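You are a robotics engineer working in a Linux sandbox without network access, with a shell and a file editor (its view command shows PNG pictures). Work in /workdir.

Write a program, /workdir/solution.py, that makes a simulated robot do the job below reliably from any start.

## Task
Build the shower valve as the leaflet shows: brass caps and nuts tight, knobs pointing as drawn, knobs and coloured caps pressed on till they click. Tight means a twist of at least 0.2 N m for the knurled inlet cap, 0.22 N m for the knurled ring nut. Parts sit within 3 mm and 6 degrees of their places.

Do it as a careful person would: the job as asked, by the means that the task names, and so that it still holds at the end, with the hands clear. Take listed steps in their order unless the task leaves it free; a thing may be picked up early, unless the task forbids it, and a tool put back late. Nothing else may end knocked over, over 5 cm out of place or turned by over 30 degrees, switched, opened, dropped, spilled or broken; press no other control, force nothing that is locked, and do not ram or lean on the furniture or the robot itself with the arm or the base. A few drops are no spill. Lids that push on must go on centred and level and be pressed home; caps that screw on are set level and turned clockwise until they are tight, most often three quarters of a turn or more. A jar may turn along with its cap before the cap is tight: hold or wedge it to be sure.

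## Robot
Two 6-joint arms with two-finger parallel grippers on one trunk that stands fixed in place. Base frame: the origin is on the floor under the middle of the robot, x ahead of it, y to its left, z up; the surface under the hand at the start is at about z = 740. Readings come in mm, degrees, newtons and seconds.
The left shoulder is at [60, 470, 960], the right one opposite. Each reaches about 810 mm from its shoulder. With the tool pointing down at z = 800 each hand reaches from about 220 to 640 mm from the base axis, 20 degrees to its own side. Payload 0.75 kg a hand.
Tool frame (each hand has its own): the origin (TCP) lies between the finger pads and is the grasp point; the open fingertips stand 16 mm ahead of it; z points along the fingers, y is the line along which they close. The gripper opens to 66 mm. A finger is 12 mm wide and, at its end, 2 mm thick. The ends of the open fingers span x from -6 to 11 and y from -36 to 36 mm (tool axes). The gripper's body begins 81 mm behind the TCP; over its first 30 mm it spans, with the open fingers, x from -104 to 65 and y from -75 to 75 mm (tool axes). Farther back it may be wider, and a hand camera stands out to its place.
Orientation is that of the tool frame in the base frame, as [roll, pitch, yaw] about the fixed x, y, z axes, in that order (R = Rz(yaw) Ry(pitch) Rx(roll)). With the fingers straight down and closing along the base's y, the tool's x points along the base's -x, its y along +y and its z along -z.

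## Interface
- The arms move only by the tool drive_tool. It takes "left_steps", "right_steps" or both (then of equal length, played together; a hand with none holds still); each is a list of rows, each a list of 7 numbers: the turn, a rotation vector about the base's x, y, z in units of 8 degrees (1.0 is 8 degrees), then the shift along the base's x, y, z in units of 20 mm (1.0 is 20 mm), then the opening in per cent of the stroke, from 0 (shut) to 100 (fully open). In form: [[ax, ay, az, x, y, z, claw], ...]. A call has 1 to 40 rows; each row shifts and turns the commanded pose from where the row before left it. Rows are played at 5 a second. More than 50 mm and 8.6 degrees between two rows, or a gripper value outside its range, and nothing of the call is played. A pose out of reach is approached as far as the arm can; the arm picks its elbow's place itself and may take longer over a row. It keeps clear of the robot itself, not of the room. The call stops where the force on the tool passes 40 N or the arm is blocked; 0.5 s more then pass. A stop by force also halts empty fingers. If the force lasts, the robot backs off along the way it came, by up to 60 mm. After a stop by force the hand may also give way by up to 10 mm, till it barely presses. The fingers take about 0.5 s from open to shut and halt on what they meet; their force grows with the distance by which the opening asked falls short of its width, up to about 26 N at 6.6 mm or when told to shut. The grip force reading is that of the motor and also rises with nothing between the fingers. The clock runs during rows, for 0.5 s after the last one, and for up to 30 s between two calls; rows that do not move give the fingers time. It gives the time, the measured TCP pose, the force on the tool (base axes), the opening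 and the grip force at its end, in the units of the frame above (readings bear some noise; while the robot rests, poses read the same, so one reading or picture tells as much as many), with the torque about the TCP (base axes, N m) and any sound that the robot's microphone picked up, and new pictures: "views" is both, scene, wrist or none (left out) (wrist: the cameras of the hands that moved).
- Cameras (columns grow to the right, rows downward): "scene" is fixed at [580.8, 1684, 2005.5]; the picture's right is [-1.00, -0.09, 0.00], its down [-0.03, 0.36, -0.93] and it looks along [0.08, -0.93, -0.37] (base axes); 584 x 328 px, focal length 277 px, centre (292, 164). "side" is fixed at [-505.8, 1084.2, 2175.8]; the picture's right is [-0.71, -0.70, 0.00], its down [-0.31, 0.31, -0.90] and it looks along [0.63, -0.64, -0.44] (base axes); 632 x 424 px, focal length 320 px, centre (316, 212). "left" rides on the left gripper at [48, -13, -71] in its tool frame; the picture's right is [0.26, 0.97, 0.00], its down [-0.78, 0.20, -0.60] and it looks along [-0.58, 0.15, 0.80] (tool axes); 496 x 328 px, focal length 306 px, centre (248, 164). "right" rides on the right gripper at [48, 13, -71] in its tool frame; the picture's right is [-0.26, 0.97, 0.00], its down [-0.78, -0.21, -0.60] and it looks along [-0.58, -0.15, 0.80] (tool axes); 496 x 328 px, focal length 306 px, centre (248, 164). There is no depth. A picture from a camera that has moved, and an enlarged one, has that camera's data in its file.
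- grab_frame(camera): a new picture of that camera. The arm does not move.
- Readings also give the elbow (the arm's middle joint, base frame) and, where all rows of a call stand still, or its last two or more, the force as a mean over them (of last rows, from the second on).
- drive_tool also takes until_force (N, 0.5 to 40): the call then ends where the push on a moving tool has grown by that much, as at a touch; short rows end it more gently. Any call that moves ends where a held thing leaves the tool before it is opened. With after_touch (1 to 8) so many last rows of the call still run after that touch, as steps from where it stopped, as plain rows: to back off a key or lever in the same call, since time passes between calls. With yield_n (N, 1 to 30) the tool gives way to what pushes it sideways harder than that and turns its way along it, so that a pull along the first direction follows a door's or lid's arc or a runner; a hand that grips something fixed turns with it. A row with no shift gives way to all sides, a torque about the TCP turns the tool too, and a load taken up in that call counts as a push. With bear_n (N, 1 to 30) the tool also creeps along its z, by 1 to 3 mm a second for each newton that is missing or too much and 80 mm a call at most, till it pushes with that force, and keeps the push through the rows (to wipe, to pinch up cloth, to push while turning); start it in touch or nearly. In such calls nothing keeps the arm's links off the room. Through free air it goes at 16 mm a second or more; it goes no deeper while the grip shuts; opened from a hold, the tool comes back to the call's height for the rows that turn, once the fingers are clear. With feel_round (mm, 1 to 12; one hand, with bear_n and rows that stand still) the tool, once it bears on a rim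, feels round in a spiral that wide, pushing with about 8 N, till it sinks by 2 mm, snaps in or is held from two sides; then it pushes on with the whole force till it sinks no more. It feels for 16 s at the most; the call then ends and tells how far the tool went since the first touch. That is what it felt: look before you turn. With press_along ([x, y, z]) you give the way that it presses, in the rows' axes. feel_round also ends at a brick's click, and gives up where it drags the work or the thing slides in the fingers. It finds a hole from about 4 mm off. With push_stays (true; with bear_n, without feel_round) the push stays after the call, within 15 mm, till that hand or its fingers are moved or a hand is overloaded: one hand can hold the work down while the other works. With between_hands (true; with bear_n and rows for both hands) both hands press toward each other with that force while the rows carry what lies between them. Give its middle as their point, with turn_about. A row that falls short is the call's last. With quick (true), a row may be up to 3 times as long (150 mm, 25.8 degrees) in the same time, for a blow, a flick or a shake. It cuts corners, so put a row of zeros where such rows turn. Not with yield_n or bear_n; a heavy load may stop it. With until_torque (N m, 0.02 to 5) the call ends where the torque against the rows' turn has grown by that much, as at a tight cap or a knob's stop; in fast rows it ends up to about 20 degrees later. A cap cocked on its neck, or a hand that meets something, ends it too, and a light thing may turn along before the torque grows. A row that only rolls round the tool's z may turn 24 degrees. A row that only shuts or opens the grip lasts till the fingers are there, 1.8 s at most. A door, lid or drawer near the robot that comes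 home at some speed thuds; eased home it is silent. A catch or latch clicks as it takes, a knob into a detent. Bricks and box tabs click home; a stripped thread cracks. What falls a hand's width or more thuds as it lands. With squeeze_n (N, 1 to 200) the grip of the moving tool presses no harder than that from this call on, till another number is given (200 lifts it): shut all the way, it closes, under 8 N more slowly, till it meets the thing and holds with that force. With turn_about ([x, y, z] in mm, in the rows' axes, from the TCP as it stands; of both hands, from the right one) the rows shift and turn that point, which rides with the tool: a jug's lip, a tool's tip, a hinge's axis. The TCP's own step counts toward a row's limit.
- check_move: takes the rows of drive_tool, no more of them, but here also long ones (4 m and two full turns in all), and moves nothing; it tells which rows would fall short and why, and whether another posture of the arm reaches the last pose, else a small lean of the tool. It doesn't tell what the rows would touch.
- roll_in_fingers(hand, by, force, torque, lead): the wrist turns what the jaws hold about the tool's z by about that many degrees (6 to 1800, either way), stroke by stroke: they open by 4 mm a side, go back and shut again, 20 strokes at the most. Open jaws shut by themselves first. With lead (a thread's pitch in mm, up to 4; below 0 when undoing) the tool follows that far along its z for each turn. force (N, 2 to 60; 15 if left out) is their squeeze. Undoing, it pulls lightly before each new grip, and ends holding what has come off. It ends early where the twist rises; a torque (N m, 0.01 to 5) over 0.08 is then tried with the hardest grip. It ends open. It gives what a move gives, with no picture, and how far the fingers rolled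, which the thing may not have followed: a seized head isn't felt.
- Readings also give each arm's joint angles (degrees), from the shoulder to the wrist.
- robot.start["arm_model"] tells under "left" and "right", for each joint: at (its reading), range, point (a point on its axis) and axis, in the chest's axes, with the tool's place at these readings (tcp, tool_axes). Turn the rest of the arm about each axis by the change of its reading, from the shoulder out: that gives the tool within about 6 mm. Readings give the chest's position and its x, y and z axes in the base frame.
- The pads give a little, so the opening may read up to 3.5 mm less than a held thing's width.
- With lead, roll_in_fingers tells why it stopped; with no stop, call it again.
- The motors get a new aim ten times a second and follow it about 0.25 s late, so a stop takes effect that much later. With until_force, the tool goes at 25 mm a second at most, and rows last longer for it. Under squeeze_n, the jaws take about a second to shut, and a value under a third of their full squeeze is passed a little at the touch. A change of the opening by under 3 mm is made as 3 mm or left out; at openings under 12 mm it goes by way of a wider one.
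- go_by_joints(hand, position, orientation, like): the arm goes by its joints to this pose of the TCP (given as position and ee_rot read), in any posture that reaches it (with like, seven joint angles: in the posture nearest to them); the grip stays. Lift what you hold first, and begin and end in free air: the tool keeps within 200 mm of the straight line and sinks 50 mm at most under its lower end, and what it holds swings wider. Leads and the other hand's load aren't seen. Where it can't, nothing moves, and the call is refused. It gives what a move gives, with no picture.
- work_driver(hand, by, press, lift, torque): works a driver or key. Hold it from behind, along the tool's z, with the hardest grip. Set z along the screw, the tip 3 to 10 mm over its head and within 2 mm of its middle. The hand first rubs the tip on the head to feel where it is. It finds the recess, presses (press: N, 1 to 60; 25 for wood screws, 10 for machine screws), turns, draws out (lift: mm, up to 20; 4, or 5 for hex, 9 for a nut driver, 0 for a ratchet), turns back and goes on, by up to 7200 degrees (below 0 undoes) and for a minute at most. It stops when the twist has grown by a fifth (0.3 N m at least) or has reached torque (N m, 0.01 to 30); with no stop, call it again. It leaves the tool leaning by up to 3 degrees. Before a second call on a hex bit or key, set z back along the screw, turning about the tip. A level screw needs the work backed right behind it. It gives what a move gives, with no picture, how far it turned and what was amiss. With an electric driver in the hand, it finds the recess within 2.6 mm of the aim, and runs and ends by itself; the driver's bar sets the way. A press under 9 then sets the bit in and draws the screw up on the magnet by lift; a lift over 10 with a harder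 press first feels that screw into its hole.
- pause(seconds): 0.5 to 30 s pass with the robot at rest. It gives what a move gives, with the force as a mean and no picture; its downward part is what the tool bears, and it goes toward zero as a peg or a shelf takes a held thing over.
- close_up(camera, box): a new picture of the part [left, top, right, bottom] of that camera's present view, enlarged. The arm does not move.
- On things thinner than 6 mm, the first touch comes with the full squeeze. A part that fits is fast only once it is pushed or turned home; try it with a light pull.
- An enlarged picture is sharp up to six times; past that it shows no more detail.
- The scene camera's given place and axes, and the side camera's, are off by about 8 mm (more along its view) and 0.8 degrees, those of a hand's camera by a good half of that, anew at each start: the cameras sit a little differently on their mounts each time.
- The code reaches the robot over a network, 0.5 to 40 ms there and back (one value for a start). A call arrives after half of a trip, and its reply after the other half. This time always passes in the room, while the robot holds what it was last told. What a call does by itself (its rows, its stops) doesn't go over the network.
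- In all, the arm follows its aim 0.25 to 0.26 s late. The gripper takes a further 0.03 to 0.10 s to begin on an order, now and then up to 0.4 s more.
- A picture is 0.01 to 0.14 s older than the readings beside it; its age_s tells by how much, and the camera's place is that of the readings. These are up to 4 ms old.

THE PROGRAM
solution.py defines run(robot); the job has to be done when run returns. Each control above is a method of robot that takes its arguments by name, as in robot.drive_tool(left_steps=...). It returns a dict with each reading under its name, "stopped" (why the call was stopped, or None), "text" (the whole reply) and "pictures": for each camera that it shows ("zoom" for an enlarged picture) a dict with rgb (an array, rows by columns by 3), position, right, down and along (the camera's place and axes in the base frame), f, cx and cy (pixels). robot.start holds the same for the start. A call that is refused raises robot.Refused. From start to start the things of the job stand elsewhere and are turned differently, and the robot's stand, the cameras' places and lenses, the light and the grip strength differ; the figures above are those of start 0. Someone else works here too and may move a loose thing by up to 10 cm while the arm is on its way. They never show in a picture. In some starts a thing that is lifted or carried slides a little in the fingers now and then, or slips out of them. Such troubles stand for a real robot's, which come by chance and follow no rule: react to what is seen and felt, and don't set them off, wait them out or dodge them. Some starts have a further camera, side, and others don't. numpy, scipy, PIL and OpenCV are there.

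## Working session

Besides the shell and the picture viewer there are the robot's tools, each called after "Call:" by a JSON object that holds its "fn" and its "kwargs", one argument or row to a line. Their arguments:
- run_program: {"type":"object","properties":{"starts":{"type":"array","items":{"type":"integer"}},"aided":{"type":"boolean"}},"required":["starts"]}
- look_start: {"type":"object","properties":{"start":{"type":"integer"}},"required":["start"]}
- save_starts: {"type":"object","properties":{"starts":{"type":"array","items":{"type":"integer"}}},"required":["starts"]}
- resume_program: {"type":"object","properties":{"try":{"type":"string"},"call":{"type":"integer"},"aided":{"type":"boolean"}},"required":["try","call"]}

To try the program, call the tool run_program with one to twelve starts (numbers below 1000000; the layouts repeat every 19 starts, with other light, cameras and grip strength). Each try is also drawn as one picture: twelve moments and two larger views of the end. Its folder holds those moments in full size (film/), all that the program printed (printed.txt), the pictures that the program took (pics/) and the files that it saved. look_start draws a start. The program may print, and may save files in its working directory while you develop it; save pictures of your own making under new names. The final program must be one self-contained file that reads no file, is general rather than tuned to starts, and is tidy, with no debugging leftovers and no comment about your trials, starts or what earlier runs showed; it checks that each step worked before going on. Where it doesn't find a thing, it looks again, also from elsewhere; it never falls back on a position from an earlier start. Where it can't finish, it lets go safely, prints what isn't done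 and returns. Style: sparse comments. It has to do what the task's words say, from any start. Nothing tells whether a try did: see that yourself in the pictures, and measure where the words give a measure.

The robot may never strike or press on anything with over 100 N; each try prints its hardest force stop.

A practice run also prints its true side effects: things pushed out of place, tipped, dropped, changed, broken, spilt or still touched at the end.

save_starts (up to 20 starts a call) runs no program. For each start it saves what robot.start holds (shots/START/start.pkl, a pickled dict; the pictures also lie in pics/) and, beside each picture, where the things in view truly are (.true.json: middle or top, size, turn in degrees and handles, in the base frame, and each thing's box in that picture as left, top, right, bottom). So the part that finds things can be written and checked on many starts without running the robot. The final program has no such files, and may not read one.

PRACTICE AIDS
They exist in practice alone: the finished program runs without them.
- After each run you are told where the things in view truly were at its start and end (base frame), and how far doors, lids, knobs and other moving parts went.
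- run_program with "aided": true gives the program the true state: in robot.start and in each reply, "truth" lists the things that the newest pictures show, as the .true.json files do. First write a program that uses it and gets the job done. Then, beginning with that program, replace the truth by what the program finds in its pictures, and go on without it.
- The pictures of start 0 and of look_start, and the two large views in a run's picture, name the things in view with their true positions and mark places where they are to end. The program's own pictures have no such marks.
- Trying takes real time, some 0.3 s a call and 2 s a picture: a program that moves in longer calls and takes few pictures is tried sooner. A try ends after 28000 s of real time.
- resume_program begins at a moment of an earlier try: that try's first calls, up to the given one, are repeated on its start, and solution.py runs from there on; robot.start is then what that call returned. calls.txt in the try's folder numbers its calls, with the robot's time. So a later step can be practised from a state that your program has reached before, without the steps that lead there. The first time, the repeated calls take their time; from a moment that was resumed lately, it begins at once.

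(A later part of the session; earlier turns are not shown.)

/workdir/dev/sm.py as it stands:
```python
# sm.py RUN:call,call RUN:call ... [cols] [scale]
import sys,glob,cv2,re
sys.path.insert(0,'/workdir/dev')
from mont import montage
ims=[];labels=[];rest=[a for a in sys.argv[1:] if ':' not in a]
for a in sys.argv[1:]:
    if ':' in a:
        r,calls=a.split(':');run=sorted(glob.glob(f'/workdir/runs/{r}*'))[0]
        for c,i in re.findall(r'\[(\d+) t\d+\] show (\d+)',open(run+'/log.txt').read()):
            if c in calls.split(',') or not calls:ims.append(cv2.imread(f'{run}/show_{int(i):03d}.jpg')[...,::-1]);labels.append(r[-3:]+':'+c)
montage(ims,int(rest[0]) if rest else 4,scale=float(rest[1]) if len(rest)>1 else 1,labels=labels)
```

```bash
cd /workdir/dev; cat src/b_arm.py src/g_bench.py src/z_run.py
```

```text
# ------------------------------------------------------------------ motion

TIP = 16.0
TIPS = np.array([7.5, 0, TIP])
STROKE = 66.0
SAG = np.array([0, 1.36, 0.54, 0, 0.3, 0]) * DEG
STIFFNESS = np.array([43, 265, 227, 10, 37, 10.4]) * 1000
JITTER = np.array([0.05, 0.14, 0.13, 0.09, 0.11, 0.11]) * DEG


class Trouble(Exception):
    """A step did not work out; it may be tried again."""


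def between(A, B, t):
    return nudge(A, t * gap(B, A))


def eased(n):
    """Fractions of a way for n full rows and two shorter ones at its end."""
    steps = np.r_[np.ones(n), 0.55, 0.2] if n > 1 else np.ones(1)
    return np.cumsum(steps) / steps.sum()


def camera_pose(picture):
    return pose(picture["position"], rot(rotvec(np.transpose([picture["right"], picture["down"], picture["along"]]))))


class Arm:
    """One arm. Poses are true ones: readings corrected by the measured joint offsets."""

    def __init__(self, robot, hand):
        self.robot, self.hand = robot, hand
        self.side = 1 if hand == "left" else -1
        start = robot.start
        self.shoulder = pose(np.add(start["chest position"], start["arm_model"][hand]["point"][1]))
        self.given_shoulder = self.shoulder
        self.offset = np.zeros(6)
        self.droop = np.zeros(6)
        self.friction = 1.0
        self.claw = 100.0
        self.load = np.zeros(6)
        self.heard = ""
        self.cast = np.zeros(3)
        self.read(start)
        self.mount = inv(self.tool()) @ camera_pose(start["pictures"][hand])
        self.given_mount = self.mount
        self.aim = self.q - SAG * leverage(self.q)

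    def read(self, reply):
        R = Rotation.from_euler("xyz", reply[self.hand + "_ee_rot"], degrees=True).as_matrix()
        self.q = inverse(inv(self.given_shoulder) @ pose(reply[self.hand + "_position"], R))
        self.width = reply[self.hand + "_gripper_width"]
        self.force = np.array(reply[self.hand + "_force"])
        self.torque = reply[self.hand + "_torque"][2]
        self.reply = reply

    def tool(self, q=None):
        q = self.q if q is None else q
        return self.shoulder @ forward(q + self.offset + self.droop * leverage(q))

    def joints(self, T):
        q = inverse(inv(self.shoulder) @ T) - self.offset
        return q - self.droop * leverage(q)

    def margin(self, T):
        """How far the pose lies inside the joints' ranges; below zero it is out of reach."""
        q = self.joints(T)
        return min((q - LOW).min(), (HIGH - q).min())

    def band(self, q):
        """How far a joint's aim has to lead before friction lets it move."""
        return np.array([0.16, self.friction * (0.57 + 0.64 * leverage(q)[1]), 0.22, 0.1, 0.2, 0.13]) * DEG

    def lead(self):
        return self.aim - self.load + SAG * leverage(self.q) - self.q

    def drive(self, path, hold=0, loads=None, touching=False, sliding=True, **options):
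        """Plays one row for each set of joint angles, with sag, friction and loads made up for."""
        start, at, aim, rows = self.q, self.q, self.aim, []
        lead = np.clip(self.lead(), -self.band(at), self.band(at))
        for q, self.load in zip(path, loads or [np.zeros(6)] * len(path)):
            moves = np.abs(q - at) > 0.03 * DEG
            lead = np.where(moves, np.sign(q - at) * self.band(q), lead) * sliding
            at = np.where(moves, q, at)
            goal = at + lead - SAG * leverage(at) + self.load
            d = gap(forward(goal), forward(aim))
            n = int(max(norm(d[:3]) / 49, norm(d[3:]) / ((25 if options.get("quick") else 8.5) * DEG))) + 1
            rows += [[*d[3:] / n / (8 * DEG), *d[:3] / n / 20, self.claw]] * n
            aim = goal
        rows += [[0.0] * 6 + [self.claw]] * hold
        for i in range(0, len(rows), 40):
            steps = [[float(v) for v in row] for row in rows[i:i + 40]]
            self.read(self.robot.drive_tool(**{self.hand + "_steps": steps}, **options))
            self.heard += str(self.reply.get("heard", ""))
            if self.reply["stopped"]:
                break
        self.aim = aim
        if self.reply["stopped"]:
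            self.lose_aim()
            if "left the tool" in self.reply["stopped"]:
                raise Trouble("a part slipped out of the fingers")
        elif len(path) and not touching:
            miss = at - self.q
            self.aim = aim - miss * (1 if max(abs(at - start)) > 8 * DEG or max(abs(miss)) > DEG else 0.5)
        return self.reply

    def lose_aim(self):
        """After a stop, or a move that the robot steered itself, the aim is about where the arm is."""
        self.load = np.zeros(6)
        self.aim = self.q - SAG * leverage(self.q)

    def line(self, T, step=12.0, **options):
        here = self.tool()
        d = gap(T, here)
        n = int(max(norm(d[:3]) / step, norm(d[3:]) / (6 * DEG))) + 1
        return self.drive([self.joints(between(here, T, t)) for t in eased(n)], **options)

    def bend(self, force, point=10 * Z):
        """How far the joints give when a point of the tool exerts this force."""
        here = apply(self.tool(), point)
        J = np.array([apply(self.tool(self.q + d), point) - here for d in np.eye(6) * 1e-4]) * 1e4
        return J @ force / STIFFNESS

    def push(self, T, force, step=3.0, **options):
        """Moves toward a pose while bearing on what is in the way with a force."""
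        here, load = self.tool(), self.bend(-force * Z)
        shares = eased(int(norm(gap(T, here)[:3]) / step) + 1)
        return self.drive([self.joints(between(here, T, t)) for t in shares], touching=True,
                          loads=[self.load + t * (load - self.load) for t in shares], **options)

    def settle(self, T, within=0.7, tries=5):
        """Closes in on a pose, moving only those joints that are worth their jitter."""
        weight = np.array([1, 1, 0.45, 45, 45, 25])
        for _ in range(tries):
            here = self.tool()
            error = weight * gap(T, here)
            if norm(error) < within:
                break
            J = np.array([weight * gap(self.tool(self.q + d), here) for d in np.eye(6) * 1e-4]).T * 1e4
            best = (np.inf, None)
            for mask in range(1, 64):
                use = [j for j in range(6) if mask >> j & 1]
                step = np.zeros(6)
                step[use] = np.linalg.lstsq(J[:, use], error, rcond=None)[0]
                cost = norm(J @ step - error) ** 2 + norm(J[:, use] * JITTER[use]) ** 2
                best = min(best, (cost, step), key=lambda b: b[0])
            self.drive([self.q + best[1]])
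        return norm(weight * gap(T, self.tool()))

    def grip(self, width, squeeze=200):
        self.claw = float(np.clip(100 * width / STROKE, 0, 100))
        self.drive([], hold=1, touching=True, squeeze_n=squeeze)
        return self.width

    def relax(self):
        self.drive([self.q], touching=True, sliding=False)

    def twist(self, turn, force=0, pace=8 * DEG, **options):
        """Rolls the last joint alone, clockwise as seen from above; gives how far it went."""
        start, n = self.q, int(abs(turn) / pace) + 1
        self.drive([start + np.eye(6)[5] * turn * (i + 1) / n for i in range(n)], touching=True, sliding=False,
                   loads=[self.bend(-force * Z)] * n, **options)
        return self.q[5] - start[5]

    def steady_torque(self):
        """The torque about the tool's axis once a thread has stopped creeping."""
        return np.mean([self.drive([], hold=rows, touching=True)[self.hand + "_torque"][2] for rows in (1, 1, 1)])

    def route(self, T, floor):
        """Poses that lead up to the floor height, over by the joints, and down to a pose."""
        here = self.tool()
        ends = [raised(P, max(0, floor - P[2, 3])) for P in (here, T)]
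        a, b = (np.clip(self.joints(P), LOW, HIGH) for P in ends)
        over = [self.tool(a + t * (b - a)) for t in np.linspace(0, 1, 30)]
        over = [raised(P, max(0, floor - P[2, 3])) for P in over]
        up = [between(here, ends[0], t) for t in np.linspace(0, 1, 6)]
        down = [between(ends[1], T, t) for t in np.linspace(0, 1, 6)]
        return np.array(up + over + down)

    def travel(self, T, floor=0):
        poses = self.route(T, floor)
        qs = np.clip([self.joints(P) for P in poses], LOW, HIGH)
        steps = np.array([gap(B, A) for A, B in zip(poses, poses[1:])])
        pace = np.where((np.arange(len(steps)) < 5) | (np.arange(len(steps)) > 35), 20, 42)
        cost = np.maximum(norm(steps[:, :3], axis=1) / pace, norm(steps[:, 3:], axis=1) / (7.8 * DEG))
        cost = np.r_[0, np.cumsum(cost + 1e-9)]
        at = eased(int(cost[-1] + 0.3) + 1) * cost[-1]
        self.drive(np.transpose([np.interp(at, cost, q) for q in qs.T]))
        if self.reply["stopped"]:
            raise Trouble(f"the {self.hand} arm was stopped on its way: {self.reply['stopped']}")

    def plumb(self, point, roll=None):
        """The pose with the fingers straight down at a point and the last joint at this angle."""
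        q = self.joints(pose(point, rot(self.outward(point) * Z) @ DOWN))
        return pose(point, rot(self.outward(point) * Z) @ DOWN) @ spun((self.q[5] if roll is None else roll) - q[5])

    def touching(self, point):
        """The pose with the fingertips' edge on a point, leaning little more than the reach asks for."""
        for lean in range(5, 36, 5):
            R = rot(self.outward(point) * Z) @ rot(-lean * DEG * Y) @ DOWN
            if self.distance(point - (HAND + TIP) * R[:, 2]) < 565:
                break
        return pose(point - R @ TIPS, R)

    def distance(self, points):
        return norm(np.asarray(points)[..., :2] - self.shoulder[:2, 3], axis=-1)

    def outward(self, point):
        return heading(point - self.shoulder[:3, 3])

    def picture(self, point=None, span=None):
        """A new view; with a point, an enlarged one of about span mm round it."""
        if point is None:
            return self.view(self.robot.grab_frame(camera=self.hand), self.hand)
        lens = self.robot.start["pictures"][self.hand]
        P = apply(inv(self.tool() @ self.mount), point)
        size = SIZE * np.clip(lens["f"] * span / P[2] / SIZE[1], 0.2, 1)
        corner = np.clip((lens["cx"], lens["cy"]) + lens["f"] * P[:2] / P[2] - size / 2, 0, SIZE - size)
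        box = [float(v) for v in (*corner, *(corner + size))]
        return self.view(self.robot.close_up(camera=self.hand, box=box), "zoom")

    def view(self, reply, name):
        picture = reply["pictures"][name]
        self.q = inverse(inv(self.given_shoulder) @ camera_pose(picture) @ inv(self.given_mount))
        return View(picture, self)

    def viewpoint(self, point, distance, turn=0, pitch=0, roll=0, floor=890):
        """A reachable pose that shows the point just ahead of the fingers, near the given angles."""
        sight = apply(self.mount, distance * unit(np.array([0, -0.2, 1])))
        options = [(abs(a) + 1.5 * abs(b) + 1.5 * abs(c), turn + a, pitch + b, roll + c)
                   for a in range(-120, 121, 20) for b in (0, -10, 10, 20, 30, 45) for c in (0, -15, 15, -30, 30)]
        for _, a, b, c in sorted(options):
            R = rot((self.outward(point) + a * DEG) * Z) @ rot(-b * DEG * Y) @ rot(c * DEG * X) @ DOWN
            T = pose(point - R @ sight, R)
            T = raised(T, max(0, floor - T[2, 3]))
            if max(abs(b), abs(c)) <= 35 and self.margin(T) > 3 * DEG:
                return T
        raise Trouble(f"the {self.hand} camera can't get a view of {np.round(point)}")

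    def park(self):
        self.travel(self.shoulder @ pose((260, 0, 20), DOWN), 930)

# --------------------------------------------------------------- the bench

MIDDLE = (260, 640, -240, 240)


class Bench:
    """What is known of the bench: the body, the boards and the loose parts."""

    def __init__(self, robot):
        self.robot = robot
        self.arms = [Arm(robot, "left"), Arm(robot, "right")]
        self.calibration = Calibration(self.arms)
        self.body, self.boards, self.parts = None, [], []
        self.busy, self.fitted = None, []

    def use(self, arm):
        """Clears the other arm out of the way."""
        other = self.arms[arm is self.arms[0]]
        if self.busy is not arm and (self.busy is other or abs(other.tool()[1, 3]) < 380):
            other.park()
        self.busy = arm
        return arm

    def watch(self, arm):
        """Has the idle arm's camera look at the body from the side while this arm works on it."""
        other, centre = self.arms[arm is self.arms[0]], apply(self.body.T, 60 * Z)
        for turn in (0, 15, -15, 30, -30, 45, -45):
            a = other.outward(centre) + other.side * turn * DEG
            way = np.array([np.cos(a), np.sin(a), 0])
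            R = rot(a * Z) @ rot(-25 * DEG * Y) @ DOWN
            T = pose(centre - (300 + INLET * abs(way @ self.body.T[:3, 0])) * way + 150 * Z - R @ other.mount[:3, 3], R)
            if other.margin(T) > 3 * DEG:
                break
        if norm(gap(T, other.tool())[:3]) > 40:
            other.claw = 100.0
            other.travel(T, self.overhead() + 15)
        self.busy = arm
        return other

    def things(self, without=None, boards=True):
        """The shapes and poses of all that stands on the table."""
        things = [self.body] + self.boards * boards + self.parts
        return [(thing.shape, thing.T) for thing in things if thing not in (None, without)]

    def front(self):
        """Where the boards begin: the table ends a little before, the leaflet stands behind them."""
        return np.mean([board.T[0, 3] for board in self.boards]) - 135

    def move(self, arm, T, load=None):
        """Travels to a pose, just high enough for the hand and its load to pass over all things."""
        points = np.vstack([finger_points(arm.width), finger_points(arm.claw * STROKE / 100), HOUSING])
        if load is not None:
            points = np.vstack([points, apply(load[1], load[0].points[::5])])
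        self.use(arm)
        for floor in np.arange(BOARD + 45, 1000, 12):
            way = arm.route(T, floor)[6:36]
            if clearance(points, way, self.things()).min() > (28 if load else 20) and stand_room(way).min() > 14:
                break
        arm.travel(T, floor)

    def follow_body(self, arm, doubt):
        """Finds the body again near where it should be."""
        for turn, pitch in ((0, 0), (50, 10), (-50, 10)):
            view = self.look(arm, apply(self.body.T, 40 * Z), 260, turn, pitch)
            cover = variances((doubt, doubt, 1), (0.2, 0.2, doubt / 2))
            T, met = locate(self.body.shape, [view], self.body.T, cover, reach=max(doubt, 2.5))
            T, met = locate(self.body.shape, [view], T, variances((2, 2, 1), (0.2, 0.2, 1)))
            note("follow", gap(T, self.body.T) * K6, met)
            if met > 0.3:
                return self.place_body(T)
            doubt *= 2
        self.place_body(self.find_body(arm, self.body.shape)[0])

    def place_body(self, T):
        self.body.T = raised(flat(T), TABLE - T[2, 3])

    def overhead(self):
        """A height for the TCP that is clear of all things."""
        return max(TABLE + self.body.shape.high[2] + 45, 872) if self.parts else 890

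    def look(self, arm, point, distance, turn=0, pitch=0, roll=0, span=None):
        point = np.array(point, float)
        T = arm.viewpoint(point, distance, arm.side * turn, pitch, roll, self.overhead())
        arm.claw = 100.0
        self.use(arm).travel(T, self.overhead())
        return arm.picture(point if span else None, span)

    def find_body(self, arm, shape):
        """Searches the middle of the bench for the body, then makes sure which end is which."""
        for x, y, pitch in ((430, 40, -10), (400, -120, -10), (450, 190, -10), (330, 0, -25)):
            view = self.look(arm, (x, arm.side * y, TABLE), 400, 0, pitch)
            poses, scores = sweep(shape, [view], MIDDLE, 10, np.arange(0, 360, 8) * DEG, TABLE, 8)
            rough = poses[scores.argmax()]
            view = self.look(arm, apply(rough, 30 * Z), 270, 0, 5)
            cover, blurs = variances((15, 15, 8), (2.5, 2.5, 5)), np.geomspace(10, 1, 15)
            fits = [hunt(shape, [view], rough @ spun(a), cover, blurs, n=300)[0] for a in (0, np.pi)]
            fits += [T @ spun(np.pi) for T in fits]
            fits = [align(shape, [view], T, (2, 1.5, 1), T, cover) for T in fits]
            T, _, met = max(fits, key=lambda f: merit([Sight(shape, view, f[0], 1500)], f[0][None], 1.5)[0])
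            if met > 0.3:
                return T, view
        raise Trouble("the valve body was not found")

    def calibrate(self, arm):
        """Views of the body and of the arm's own board show how the arm really stands."""
        views, fingers = [], False
        whole = self.look(arm, (420, arm.side * 320, TABLE), 430, 20, -15)
        arm.cast = whole.cast()
        if self.body is None:
            T, view = self.find_body(arm, BODY_SHAPE)
            self.body = self.calibration.add(Mark(BODY_SHAPE, T))
            views.append(view)
        for shift in (0, 15, -15):
            for turn, pitch, roll, distance in ((-40, -15, 10, 230), (-80, 0, 0, 250), (10, -15, -10, 220),
                                                (50, 10, 10, 250), (90, 0, 0, 240)):
                views.append(self.look(arm, apply(self.body.T, 30 * Z), distance - shift, turn + shift, pitch, roll))
            fingers = fingers or self.calibration.measure_fingers([whole] + views)
            good = self.calibration.learn(views, self.body, (5, 2, 0.5))
            if fingers and good > 3:
                break
        if good < 3:
            raise Trouble(f"the {arm.hand} arm could not be calibrated")
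        box = (300, 580, *sorted((arm.side * 130, arm.side * 520)))
        poses, scores = sweep(MAT_SHAPE, [whole], box, 7, np.arange(-12, 13, 2) * DEG, TABLE, 7, 200)
        board = self.calibration.add(Mark(MAT_SHAPE, poses[scores.argmax()], (8, 8, 2 * DEG)))
        self.boards.append(board)
        survey = self.survey(arm)
        self.calibration.learn([whole] + survey, board, (2, 0.7, 0.5))
        self.calibration.learn(views, self.body, (0.5,))
        self.parts += self.detect(survey, self.region(arm), [kind for kind, _ in self.share(arm)])

    def survey(self, arm):
        centre = self.boards[self.arms.index(arm)].T[:3, 3]
        return [self.look(arm, centre + (dx, arm.side * dy, 10), 290, turn, pitch) for dx, dy, turn, pitch in (
            (0, 0, 35, -15), (-130, 0, 50, -25), (-130, -140, 30, -10), (0, -150, 0, -20), (130, -140, -25, 0),
            (140, 0, 15, -10), (130, 140, -15, 0), (0, 150, -40, -10), (-130, 140, -30, -20))]

    def floor(self, place):
        """The height of what a part would rest on at a place."""
        P = np.r_[place[:2], TABLE]
        return BOARD if any((abs(apply(inv(board.T), P)[:2]) < (135, 125)).all() for board in self.boards) else TABLE

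    def detect(self, views, box, kinds):
        """Finds parts of these kinds in a box, apart from those that are known."""
        places, maps = material_maps(views, box, self.body)
        table = open_table(places, maps, self.boards, self.body)
        body, guesses = [(self.body.shape, self.body.T)], []
        for kind in dict.fromkeys(kinds):
            starts = list(outlines(kind, views, box, places, table)) if kind in (PLATE, SLEEVE) else []
            if kind is not PLATE:
                spots = blobs(DARK if kind is SLEEVE else kind.material, kind.width / 2, places, maps, table)
                starts += [pose((*spot, BOARD)) for spot in spots[:4 if kind is SLEEVE else None]]
            for T in starts:
                seen = best_views(views, T[:3, 3] + 15 * Z, min(kind.shape.radius, 70), 4)
                if seen:
                    T = recognise(kind, seen, T, self.floor(T[:3, 3]), RESTING, body, 2)
                    score, share = evidence(kind, seen, T, body)
                    part = Part(kind, T)
                    part.score, part.share = score, share
                    if share > 0.15 and all(overlap(part, other) < 5 for other in self.parts + [self.body]):
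                        guesses.append((score, part))
        self.guesses = guesses
        return choose(guesses, kinds)

    def region(self, arm):
        """The box round an arm's board in which its parts may lie."""
        x, y = self.boards[self.arms.index(arm)].T[:2, 3]
        return (x - 190, x + 200, *sorted((y - arm.side * 250, y + arm.side * 220)))

    def share(self, arm):
        return INNER_STEPS if arm is self.arms[0] else TRIM_STEPS

    def missing(self, arm):
        """The kinds of an arm's parts that are neither fitted nor known to lie somewhere."""
        kinds = [step[0] for step in self.share(arm) if step not in self.fitted]
        for part in self.parts:
            if part.kind in kinds:
                kinds.remove(part.kind)
        return kinds

    def search_near(self, arm, place, reach=170):
        x, y = np.clip(place[:2], (self.front() + 20, -580), (self.front() + 260, 580))
        views = [self.look(arm, (x + dx, y + arm.side * dy, BOARD), 320, turn, pitch) for dx, dy, turn, pitch in (
            (0, 0, 0, -15), (-70, -70, 45, -15), (70, -70, -30, 0), (70, 70, 30, 0), (-70, 70, -45, -15))]
        self.parts += self.detect(views, (x - reach, x + reach, y - reach, y + reach), self.missing(arm))

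    def search_board(self, arm):
        x0, x1, y0, y1 = self.region(arm)
        self.parts = [part for part in self.parts if part.kind not in dict(self.share(arm))
                      or not (x0 < part.T[0, 3] < x1 and y0 < part.T[1, 3] < y1)]
        self.parts += self.detect(self.survey(arm), (x0, x1, y0, y1), self.missing(arm))

    def inspect(self, arm, part):
        """Measures a part closely from several sides; tells whether it is there."""
        radius = part.shape.radius
        views = [self.look(arm, part.middle(), max(175, 2.6 * radius), turn, 3, span=2 * radius + 30)
                 for turn in ((-100, 10, 120) if part.kind in CARTRIDGES else (-35, 45))]
        T, share = examine(part.kind, views, part.T, lowest(part.shape, part.T), self.things(part, False))
        note("inspect", part.kind.name, apply(T, part.shape.middle), angle(T[:3, 2], Z) / DEG, share, truth_near(part.kind, T))
        for view in views:
            show(view, [(part.shape, T)])
        if share > 0.45:
            part.T = T
        return share > 0.45

    def find(self, arm, kind):
        """A loose part of a kind, freshly measured; where it has gone, the search widens."""
        for tries in range(7):
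            part = min((p for p in self.parts if p.kind is kind), key=Part.awkwardness, default=None)
            if part is not None:
                if self.inspect(arm, part):
                    return part
                self.parts.remove(part)
            note("SEARCH", kind.name, tries)
            if part is not None and tries < 2:
                self.search_near(arm, part.middle())
            elif tries in (0, 1, 2, 5):
                self.search_board(arm)
            elif tries < 5:
                self.search_near(arm, self.body.T[:3, 3] - (tries - 3) * arm.side * 170 * Y, 210)
        raise Trouble(f"the {kind.name} was not found")


def run(robot):
    job = Job(robot)
    try:
        for arm in job.bench.arms:
            job.bench.calibrate(arm)
        for step in STEPS:
            job.complete(step)
    except Exception as trouble:
        print("Stopped:", trouble)
    undone = [step[0].name for step in STEPS if step not in job.bench.fitted]
    job.withdraw(bool(undone))
    print("Not done: " + ", ".join(undone) if undone else "The shower valve is built.")
```

```bash
cd /workdir/dev; export OPENBLAS_NUM_THREADS=1; python sm.py 033_start105:583,585,602,604 4 0.8; grep -E "inspect flow" ../runs/033_start105/log.txt | cut -c1-250; sed -n 586,592p ../runs/033_start105/calls.txt | cut -c1-200
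```

```text
[583 t790] inspect flow cartridge [482.86 513.96 756.41] 107.27 0.67 []
[602 t829] inspect flow cartridge [482.83 513.97 756.44] 107.01 0.69 []
[622 t866] inspect flow cartridge [483.07 513.84 756.03] 106.95 0.66 []
[642 t906] inspect flow cartridge [482.8  513.61 756.21] 107.16 0.69 []
[664 t944] inspect flow cartridge [482.13 513.61 756.62] 107.06 0.67 []
[686 t985] inspect flow cartridge [482.01 513.99 756.58] 106.24 0.67 []
[705 t1020] inspect flow cartridge [481.86 513.51 756.67] 107.08 0.68 []
[726 t1061] inspect flow cartridge [481.58 513.36 756.76] 107.26 0.67 []
[748 t1098] inspect flow cartridge [481.49 513.4  756.48] 106.79 0.67 []
586 802.6 s drive_tool
587 803.3 s drive_tool
588 804.6 s drive_tool
589 805.5 s drive_tool
590 806.7 s drive_tool
591 808.4 s drive_tool
592 809.1 s drive_tool
```

View /tmp/m.png

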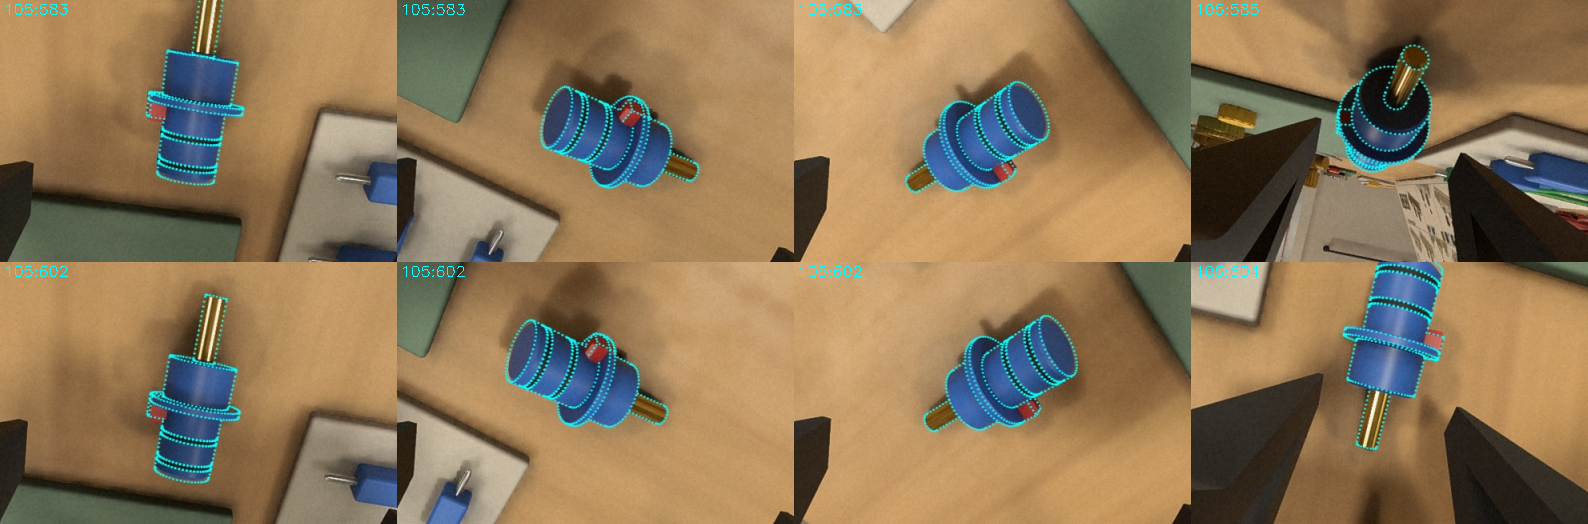

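```bash
cd /workdir/dev; for s in 103 104 106 107 108 109 110; do echo "== $s"; grep -E "MEASURE (thermo|flow|temp|lever)|insert .*spin" ../runs/033_start$s/log.txt | sed 's/  */ /g;s/\([0-9]\.[0-9][0-9]\)[0-9]*/\1/g' | cut -c1-260; done
```

```text
== 103
[754 t990] MEASURE thermostat cartridge [-38.64 0.44 37.31] 0.36 -0.33 0.44 [0.68 0.64 0.62 0.56] [(427, 96, 811, -135.0, 0, 778.0)]
[768 t1006] MEASURE thermostat cartridge [-38.32 0.48 34.29] 0.28 -0.39 0.46 [0.64 0.68 0.63 0.56] [(427, 96, 808, -136.0, 0, 775.0)]
[816 t1091] MEASURE flow cartridge [37.68 0.18 38.12] 2.7 -2.28 0.37 [0.76 0.57 0.76 0.5 ] [(372, 43, 811, -138.0, 3, 778.0)]
[832 t1111] MEASURE flow cartridge [37.93 -0.47 34.28] 0.68 -1.44 0.39 [0.73 0.65 0.78 0.49] [(372, 43, 808, -137.0, 0, 775.0)]
[1211 t1653] MEASURE temperature knob [-38.85 0.53 82.12] 0.22 0.05 0.28 [0.87 0.62 0.75 0.52] [(468, -37, 838, 177.0, 0, 822.0)]
[1230 t1676] MEASURE temperature knob [-38.24 0.46 80.88] 0.23 -1.95 0.32 [0.66 0.44 0.74 0.55] [(468, -37, 837, 177.0, 0, 821.0)]
[1257 t1710] MEASURE lever knob [38.4 -0.29 82.16] 0.73 -0.07 0.26 [0.81 0.38 0.68 0.42] [(392, -27, 838, 179.0, 0, 822.0)]
[1276 t1730] MEASURE lever knob [38.66 -1.5 81.18] 0.48 0.08 0.35 [0.73 0.48 0.72 0.42] [(392, -26, 837, 179.0, 0, 821.0)]
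== 104
[709 t863] insert 37.31 [-0.2 -0.4 63.4]F0/1 [-1.5 -0.6 60.7]F1/1 [-0.7 0.1 57.2]F1/1 p2 [ 0.4 0.2 52.1]F11/3 p2 [ 0.2 0.2 47.1]F11/3 p4 [ 0.4 0.2 41.1]F13/4 p7 [ 0.7 0.3 41. ]F17/5 p10 [ 0.7 0.4 40.9]F21/5 p13 [ 0.7 0.3 40.7]F23/3 p13 [ 0.8 0.4 40.7]F21/3 p13
[714 t867] MEASURE thermostat cartridge [-37.8 -0.23 40.23] 1.95 -0.02 0.46 [0.62 0.68 0.35 0.51] [(278, 116, 813, -136.0, 2, 780.0)]
[723 t875] MEASURE thermostat cartridge [-37.88 0.03 40.05] 1.91 0.25 0.44 [0.43 0.62 0.31 0.63] [(278, 116, 813, -136.0, 2, 780.0)]
[754 t922] MEASURE thermostat cartridge [-37.42 0.35 36.03] 0.33 -0.52 0.47 [0.54 0.63 0.59 0.61] [(277, 117, 809, -63.0, 0, 777.0)]
[768 t938] MEASURE thermostat cartridge [-37.65 0.4 34.46] 0.1 -0.16 0.46 [0.61 0.7 0.55 0.59] [(277, 116, 808, -63.0, 0, 775.0)]
[799 t986] MEASURE flow cartridge [37.97 0.04 35.54] 0.61 -0.89 0.46 [0.67 0.69 0.74 0.72] [(312, 49, 809, -64.0, 1, 776.0)]
[816 t1004] MEASURE flow cartridge [37.92 0.21 34.44] 0.33 -1.15 0.47 [0.68 0.65 0.79 0.73] [(312, 49, 808, -64.0, 0, 775.0)]
[1126 t1467] MEASURE temperature knob [-36.9 1.2 82.08] 0.69 -1.4 0.27 [0.8 0.68 0.83 0.59] [(279, 46, 838, -24.0, 0, 822.0)]
[1143 t1484] MEASURE temperature knob [-36.77 0.97 80.69] 0.76 0.6 0.29 [0.73 0.58 0.86 0.6 ] [(279, 46, 837, -24.0, 0, 821.0)]
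[1173 t1518] MEASURE lever knob [37.82 -0.19 82.52] 1.26 -1.53 0.33 [0.79 0.43 0.78 0.49] [(345, 9, 838, -26.0, 0, 822.0)]
[1192 t1538] MEASURE lever knob [37.83 -0.22 81.21] 0.88 -0.64 0.35 [0.75 0.38 0.77 0.49] [(345, 8, 837, -26.0, 0, 821.0)]
== 106
[1035 t1367] insert 37.16 [-0.2 -1.9 66.6]F-1/1 [-0. -0.6 62.2]F1/1 [ 0.3 0. 56.7]F2/3 p2 [ 0.4 -0.1 47.7]F2/3 p2 [-0.3 -0.3 44.5]F10/1 p4 [-0.6 -0.7 43.6]F10/4 p7 [-0.3 -1.3 42.4]F10/4 p10 [ 0.3 -1.2 41.9]F16/6 p13 [ 1.6 -1.1 41.4]F14/4 p13 [ 1.9 -1. 41.3]F15
[1040 t1371] MEASURE thermostat cartridge [-36.78 -0.65 38.5 ] 1.19 -2.52 0.37 [0.5 0.59 0.47 0.63] [(379, -99, 811, 84.0, 3, 778.0)]
[1058 t1397] MEASURE thermostat cartridge [-38.64 -0.63 36.87] 3.79 -2.06 0.55 [0.48 0.46 0.55 0.65] [(378, -99, 810, 84.0, 4, 776.0)]
[1076 t1418] MEASURE thermostat cartridge [-38.57 -0.65 35.12] 3.28 -0.48 0.56 [0.44 0.47 0.6 0.67] [(378, -99, 808, 84.0, 3, 775.0)]
[1157 t1543] MEASURE flow cartridge [37.91 0.04 37.89] 0.32 1.52 0.49 [0.6 0.65 0.8 0.57] [(385, -24, 811, 85.0, 1, 779.0)]
[1173 t1562] MEASURE flow cartridge [37.91 -0.22 34.11] 0.27 2.48 0.42 [0.72 0.64 0.82 0.56] [(385, -24, 808, 86.0, 0, 775.0)]
[1797 t2429] MEASURE temperature knob [-36.69 0.08 81.97] 0.39 -0.07 0.29 [0.89 0.64 0.82 0.56] [(394, -191, 838, 6.0, 0, 822.0)]
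[1814 t2448] MEASURE temperature knob [-37.51 0.48 80.97] 0.38 -1.45 0.22 [0.84 0.52 0.88 0.54] [(394, -190, 837, 7.0, 0, 821.0)]
[1845 t2484] MEASURE lever knob [38.03 -0.73 82.46] 1.2 -0.61 0.32 [0.81 0.37 0.76 0.47] [(470, -190, 838, 6.0, 0, 822.0)]
[1863 t2504] MEASURE lever knob [37.87 -0.47 81.19] 1.31 -1.26 0.4 [0.67 0.4 0.81 0.5 ] [(469, -190, 837, 6.0, 0, 821.0)]
== 107
[842 t1021] MEASURE thermostat cartridge [-38.52 -0.66 38.13] 0.92 1.27 0.52 [0.62 0.6 0.58 0.66] [(373, 31, 811, -168.0, 0, 779.0)]
[857 t1040] MEASURE thermostat cartridge [-38.54 -0.45 34.5 ] 0.3 0.39 0.48 [0.68 0.66 0.67 0.68] [(373, 31, 808, -168.0, 0, 775.0)]
[888 t1086] MEASURE flow cartridge [37.93 -0.24 37.51] 0.27 -0.37 0.48 [0.69 0.6 0.82 0.67] [(298, 15, 811, -169.0, 0, 778.0)]
[903 t1103] MEASURE flow cartridge [38.2 -0.16 34.37] 0.45 -0.23 0.47 [0.75 0.64 0.77 0.7 ] [(298, 15, 808, -169.0, 0, 775.0)]
[1265 t1622] MEASURE temperature knob [-38.62 -0.48 81.86] 0.26 0.47 0.27 [0.84 0.72 0.5 0.55] [(369, -91, 838, -173.0, 0, 822.0)]
[1281 t1639] MEASURE temperature knob [-38.13 -0.38 80.65] 0.45 0.85 0.29 [0.73 0.6 0.65 0.56] [(369, -91, 837, -173.0, 0, 821.0)]
[1312 t1678] MEASURE lever knob [38.45 -0.15 82.18] 0.44 -0.86 0.29 [0.8 0.53 0.62 0.39] [(292, -92, 838, -173.0, 0, 822.0)]
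[1325 t1692] MEASURE lever knob [38.41 -0.98 81.06] 0.26 -0.47 0.34 [0.75 0.49 0.64 0.43] [(292, -92, 837, -173.0, 0, 821.0)]
== 108
[646 t821] MEASURE thermostat cartridge [-37.58 0.09 37.4 ] 1.92 -2.87 0.55 [0.64 0.69 0.58 0.66] [(363, 92, 810, -175.0, 3, 777.0)]
[660 t838] MEASURE thermostat cartridge [-38.24 0.42 34.65] 0.37 -2.99 0.52 [0.64 0.7 0.6 0.68] [(363, 91, 808, -174.0, 0, 775.0)]
[691 t888] MEASURE flow cartridge [37.99 -0.35 36.76] 0.5 0.52 0.48 [0.65 0.67 0.73 0.66] [(288, 79, 810, -172.0, 0, 777.0)]
[705 t906] MEASURE flow cartridge [38.17 0.03 34.51] 0.31 -0.95 0.51 [0.73 0.68 0.74 0.7 ] [(288, 79, 808, -172.0, 0, 775.0)]
[1033 t1406] MEASURE temperature knob [-37.97 0.7 82.05] 0.39 0.44 0.31 [0.81 0.72 0.7 0.61] [(381, -17, 838, 176.0, 0, 822.0)]
[1048 t1423] MEASURE temperature knob [-37.88 0. 80.88] 0.07 0.31 0.34 [0.74 0.55 0.7 0.61] [(381, -17, 837, 176.0, 0, 821.0)]
[1077 t1462] MEASURE lever knob [38.77 -0.02 82.4 ] 0.48 -1.08 0.33 [0.84 0.49 0.68 0.47] [(306, -3, 838, 175.0, 0, 822.0)]
[1093 t1479] MEASURE lever knob [38.22 -0.96 81.25] 0.81 -1.55 0.36 [0.78 0.47 0.73 0.47] [(306, -3, 837, 175.0, 0, 821.0)]
== 109
[535 t738] insert 33.62 [-0.2 -0.2 63. ]F0/2 [-1.1 0.8 62. ]F0/1 [-0.8 -0.3 57.4]F1/1 [-0.3 -0.2 55.8]F1/1 p2 [ 0.3 -0.4 47.6]F6/1 p2 [-0.5 -0.8 42.8]F13/3 p4 [-0.4 -0.7 41. ]F14/3 p7 [-0.4 -0.8 40.9]F15/6 p10 [-0.5 -0.9 40.2]F20/10 p13 [ 0.1 -1.2 39.4]F19/4 p
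[540 t742] MEASURE thermostat cartridge [-37.21 -0.14 34.73] 0.52 0.82 0.48 [0.52 0.71 0.55 0.66] [(344, 99, 808, 102.0, 0, 775.0)]
[554 t759] MEASURE thermostat cartridge [-37.45 -0.26 34.29] 0.39 0.15 0.46 [0.57 0.62 0.59 0.62] [(344, 99, 808, 101.0, 0, 775.0)]
[590 t810] MEASURE flow cartridge [37.75 -0.38 36.1 ] 0.6 -0.26 0.45 [0.79 0.71 0.76 0.53] [(322, 171, 809, 107.0, 1, 777.0)]
[606 t828] MEASURE flow cartridge [37.73 -0.56 34.24] 0.23 0.04 0.46 [0.67 0.65 0.77 0.57] [(322, 171, 808, 107.0, 0, 775.0)]
[942 t1324] MEASURE temperature knob [-37.92 0.01 81.74] 0.25 2.82 0.29 [0.83 0.6 0.74 0.55] [(409, 8, 838, 164.0, 0, 822.0)]
[961 t1345] MEASURE temperature knob [-37.65 -0.02 80.33] 0.47 3.82 0.27 [0.84 0.66 0.73 0.57] [(408, 8, 837, 164.0, 0, 821.0)]
[990 t1387] MEASURE lever knob [37.18 -1.04 82.27] 0.27 -0.91 0.26 [0.82 0.45 0.73 0.38] [(340, 41, 838, 161.0, 0, 822.0)]
[1007 t1403] MEASURE lever knob [37.13 -1.13 81.15] 1.26 -1.07 0.31 [0.71 0.39 0.72 0.44] [(340, 40, 837, 162.0, 0, 821.0)]
== 110
[596 t802] MEASURE thermostat cartridge [-37.99 -0.11 36.69] 0.77 0.16 0.5 [0.53 0.66 0.63 0.68] [(406, 55, 810, 177.0, 0, 777.0)]
[610 t819] MEASURE thermostat cartridge [-37.78 -0.02 34.5 ] 0.5 0.03 0.46 [0.52 0.56 0.65 0.64] [(406, 55, 808, 177.0, 0, 775.0)]
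[643 t868] MEASURE flow cartridge [37.69 -0.33 37.24] 0.59 0.3 0.45 [0.7 0.6 0.78 0.61] [(330, 53, 811, -178.0, 0, 778.0)]
[658 t888] MEASURE flow cartridge [37.95 -0.25 34.15] 0.36 -0.16 0.45 [0.72 0.58 0.81 0.66] [(330, 53, 808, -178.0, 0, 775.0)]
[992 t1389] MEASURE temperature knob [-38.02 -0.03 81.97] 0.4 -0.24 0.27 [0.93 0.8 0.45 0.53] [(414, -124, 838, 175.0, 0, 822.0)]
[1008 t1407] MEASURE temperature knob [-37.91 0.03 80.77] 0.37 0.65 0.29 [0.76 0.53 0.75 0.52] [(413, -124, 837, 176.0, 0, 821.0)]
[1035 t1441] MEASURE lever knob [38.08 -0.43 82.39] 0.28 -0.33 0.27 [0.83 0.34 0.69 0.42] [(339, -110, 838, 176.0, 0, 822.0)]
[1052 t1462] MEASURE lever knob [38.05 -0.73 81.4 ] 0.44 0.33 0.33 [0.72 0.43 0.68 0.42] [(339, -110, 837, 176.0, 0, 821.0)]
```

```bash
cd /workdir/dev; for s in 103 104 106 107 108 109 110; do echo "== $s"; grep -E "TROUBLE|SEARCH|tighten" ../runs/033_start$s/log.txt | sed 's/  */ /g;s/\([0-9]\.[0-9][0-9]\)[0-9]*/\1/g' | cut -c1-160; done; cat hooks.py | head -60
```

```text
== 103
[140 t246] SEARCH check valve 0
[241 t390] SEARCH inlet cap 0
[374 t560] tighten [11, 10, 11, 12, 14, 14, 18, 16, 15, 19, 21, 22, 25, 24] 26.4
[416 t592] tighten [19, 24, 24, 26, 25, 28, 25, 25, 7] 26.4
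[460 t626] tighten [27, 25, 27, 27, 29, 27, 25, 25, 8] 26.4
[480 t642] tighten [27, 28, 30] 26.7
[489 t655] SEARCH inlet cap 0
[666 t895] tighten [12, 11, 16, 16, 16, 17, 18, 21, 21, 24, 22, 23, 26, 25] 26.4
[714 t933] tighten [15, 12, 8, 22, 25, 24, 25, 28, 26, 29] 26.7
[774 t1019] SEARCH flow cartridge 0
[836 t1118] SEARCH ring nut 0
[850 t1141] SEARCH ring nut 1
[934 t1274] tighten [23, 26, 30, 33] 39.1
[1029 t1416] tighten [26, 30, 28, 38] 39.1
[1038 t1426] SEARCH stop ring 0
== 104
[284 t423] tighten [6, 14, 11, 11, 12, 15, 16, 16, 19, 19, 20, 23, 24, 21] 26.7
[307 t445] tighten [20, 16, 14, 11] 26.7
[360 t487] tighten [8, 6, 15, 23, 25, 24, 25, 27, 27, 26, 21, 5] 26.4
[406 t524] tighten [0, 10, 28, 27, 28, 28, 28, 28, 27, 21] 26.7
[423 t542] tighten [25, 30] 26.1
[551 t704] tighten [5, 8, 8, 11, 7, 10, 6, 9, 11, 15, 14, 15, 17, 16] 26.1
[613 t754] tighten [10, 9, 7, 15, 17, 18, 21, 24, 22, 22, 27, 27, 27, 26] 26.4
[631 t769] tighten [16, 21, 10] 26.7
[669 t800] tighten [7, 3, 11, 26, 27, 28, 29, 31] 26.7
[714 t867] TROUBLE Trouble('the thermostat cartridge does not sit right') 
[879 t1119] tighten [30, 27, 31] 38.9
[967 t1257] tighten [20, 23, 25, 29, 31, 32] 38.9
== 106
[450 t690] tighten [8, 7, 13, 9, 12, 15, 16, 11, 19, 18, 20, 19, 20, 18] 26.3
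[501 t730] tighten [4, 5, 10, 16, 15, 18, 19, 21, 20, 18, 7] 25.9
[557 t774] tighten [0, 9, 13, 21, 26, 24, 23, 27, 25, 24, 23, 3] 26.3
[593 t803] tighten [4, 12, 17, 20, 24, 21, 0] 25.9
[619 t828] tighten [27, 26, 27, 30] 26.6
[819 t1105] tighten [5, 10, 9, 14, 10, 17, 15, 18, 18, 18, 22, 22, 22, 21] 26.3
[866 t1145] tighten [10, 5, 20, 20, 24, 21, 24, 24, 22, 3] 26.3
[914 t1182] tighten [10, 19, 25, 25, 25, 29, 27, 29, 26, 11] 26.6
[928 t1194] tighten [24, 30] 26.3
[1366 t1852] tighten [4, 3, 1, 4, 4] 38.9
[1409 t1903] tighten [20, 24, 27, 28, 26, 24, 17] 40.0
[1433 t1924] tighten [23, 21, 16, 14] 39.6
[1453 t1940] tighten [13, 10, 33] 38.9
[1588 t2153] tighten [20, 26, 32] 39.2
== 107
[371 t560] tighten [9, 12, 12, 14, 15, 17, 15, 16, 20, 18, 19, 22, 21, 22] 26.4
[403 t587] tighten [25, 26, 23, 25, 24, 3] 26.4
[425 t604] tighten [27, 25, 25, 5] 26.4
[459 t631] tighten [4, 5, 10, 17, 18, 22, 5] 25.6
[502 t667] tighten [5, 8, 21, 27, 27, 25, 24, 20] 26.8
[542 t698] tighten [24, 26, 27, 27, 28, 23, 25, 20] 27.0
[552 t706] tighten [30] 26.6
[671 t861] tighten [11, 10, 11, 11, 13, 16, 16, 18, 17, 17, 9] 25.8
[723 t901] tighten [15, 17, 3, 9, 17, 17, 19, 16, 17, 20, 3] 26.2
[780 t945] tighten [7, 5, 11, 21, 21, 24, 26, 26, 26, 24, 26, 24, 7] 26.6
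[806 t966] tighten [6, 8, 13, 21, 29] 26.4
[998 t1244] tighten [15, 21, 23, 20, 29, 32] 38.8
[1009 t1262] TROUBLE Trouble('the ring nut is no longer where it was') 
[1018 t1274] SEARCH ring nut 0
[1100 t1407] tighten [28, 35] 39.2
== 108
[288 t435] tighten [10, 8, 11, 13, 15, 12, 17, 15, 19, 16, 17, 20, 13] 25.0
[324 t464] tighten [17, 22, 23, 21, 22, 23, 7] 26.6
[350 t486] tighten [25, 26, 27, 22, 4] 26.6
[374 t506] tighten [22, 17, 15, 12] 26.9
[411 t539] tighten [6, -5, 17, 29, 27, 22, 30] 26.6
[528 t692] tighten [9, 11, 12, 14, 14, 16, 16, 18, 20, 19, 23, 21, 22, 9] 26.2
[584 t740] tighten [17, 4, 6, 15, 20, 22, 23, 23, 23, 23, 23, 6] 26.2
[610 t762] tighten [0, 13, 26, 28, 31] 26.2
[788 t1039] tighten [30, 28, 4] 37.8
[799 t1050] tighten [37] 39.0
[873 t1190] tighten [34] 39.4
== 109
[171 t279] TROUBLE Trouble('the inlet cap is no longer where it was') 
[180 t293] SEARCH inlet cap 0
[315 t468] tighten [7, 9, 8, 8, 8, 12, -1, 13, 14, 14, 15, 15, 16, 17] 26.0
[350 t496] tighten [20, 23, 25, 25, 26, 29, 30] 26.4
[474 t658] tighten [9, 14, 12, 11, 15, 14, 16, 19, 16, 18, 21, 24, 25, 24] 26.4
[496 t678] tighten [5, 20, 22, 31] 26.4
[690 t964] tighten [22, 25, 27, 31, 30, 30, 34] 38.8
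[776 t1106] tighten [22, 27, 28, 30, 33] 39.1
== 110
[340 t499] tighten [13, 12, 15, 14, 15, 15, 16, 18, 19, 23, 21, 22, 23, 23] 26.2
[360 t515] tighten [20, 17, 6] 26.5
[390 t539] tighten [11, 10, 20, 23, 24, 29] 26.5
[526 t716] tighten [11, 10, 11, 11, 13, 16, 16, 16, 17, 21, 22, 22, 22, 24] 26.2
[561 t746] tighten [11, 18, 24, 22, 27, 28, 29] 26.5
[739 t1014] tighten [19, 24, 27, 30, 31, 33] 39.0
[798 t1127] tighten [38] 39.0
# dev-only logging
import pickle,time
KEYS=('stopped','text','t','truth','pictures');MOVES=[];D=[];TR={};TAG=['']
class Spy:
    def __init__(s,robot):
        s._r=robot;s.start=robot.start;s.Refused=robot.Refused;s.calls=0;s.t=0;s.note(robot.start)
    def note(s,r):
        s.t=r.get('t',s.t)
        for t in r.get('truth') or []:TR[(t['name'],tuple(t['centre']))]=t
    def __getattr__(s,n):
        f=getattr(s._r,n)
        def g(**k):
            r=f(**k);s.calls+=1;s.note(r);s.last=r
            for key in r:
                if key=='heard':note('HEARD',r[key])
            if r.get('stopped'):note('STOP',n,r['stopped'][:110])
            if n not in('grab_frame','close_up'):MOVES.append((s.calls,{a:b for a,b in r.items() if a.startswith(('left_','right_')) and 'elbow' not in a and a.split('_')[0]+'_steps' in k}))
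            return r
        return g
_pic=Arm.picture
def _picture(self,point=None,span=None):
    q=self.q;v=_pic(self,point,span);dq=norm(gap(self.tool(),self.tool(q))[:3]);v.index=len(D)
    D.append(dict(h=self.hand,q=v.q,w=v.width,pic=dict(rgb=cv2.imencode('.png',v.rgb)[1],f=v.f,cx=v.centre[0],cy=v.centre[1]),tag=TAG[0],T=v.pose(),t=self.robot.t));return v
Arm.picture=_picture
def dump(robot,bench,**k):
    c=bench.calibration
    pickle.dump(dict(start=robot.start,D=D,moves=MOVES,truth=list(TR.values()),cal=(c.x*c.doubt)[:42],body=bench.body and bench.body.T,boards=[b.T for b in bench.boards],**k),open('log.pkl','wb'))
LOG=open('log.txt','w');RB=[None];NS=[0]
def note(*a):
    print(f'[{RB[0].calls} t{RB[0].t:.0f}]' if RB[0] else '',*[round(x,2) if isinstance(x,float) else x for x in a],file=LOG,flush=True)
def show(v,items,more=[]):
    img=v.rgb.copy()
    for k,(shape,T) in enumerate(items):
        E=Sight(shape,v,T,1,[o for j,o in enumerate(items) if j!=k]+more).all_edges
        for p in v.project(apply(T,E[:,:3]))-.5:
            if abs(p).max()<3000:cv2.circle(img,tuple(int(x) for x in np.round(p*8)),6,((0,255,255),(255,0,255))[k%2],-1,cv2.LINE_AA,3)
    cv2.imwrite(f'show_{v.index:03d}.jpg',img[...,::-1]);note('show',v.index)
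import types
def save_state(name,job):
    rb=job.bench.robot
    class P(pickle.Pickler):
        def persistent_id(s,o):
            if o is rb:return 'robot'
            if isinstance(o,(Kind,Shape)):
                for n,g in globals().items():
                    if g is o:return n
                    if isinstance(g,Kind) and g.shape is o:return n+'.shape'
            if isinstance(o,type) and o.__name__ in globals() and globals()[o.__name__] is o:return o.__name__
    P(open(f'state_{name}.pkl','wb')).dump((job,rb.start,rb.calls,TR));note('STATE',name,'call',rb.calls)
def load_state(path,rb):
    class U(pickle.Unpickler):
        def persistent_load(s,n):return rb if n=='robot' else eval(n)
    job,start,calls,tr=U(open(path,'rb')).load();TR.update(tr)
    for a in job.bench.arms:a.read(rb.start);a.__dict__.setdefault('load',np.zeros(6))
    rb.start=start;rb.calls=calls
    return job
KINDS=dict(check=CHECK,inlet=INLET_CAP,thermostat=THERMOSTAT,flow=FLOW,nut=NUT,stop=STOP,sleeve=SLEEVE,plate=PLATE,temperature=TEMPERATURE,lever=LEVER)
def kind_of(t):
    if 'size' not in t:return None
    if 'index' in t['name']:return RED_CAP if t['size'][0]>23 else BLUE_CAP
```

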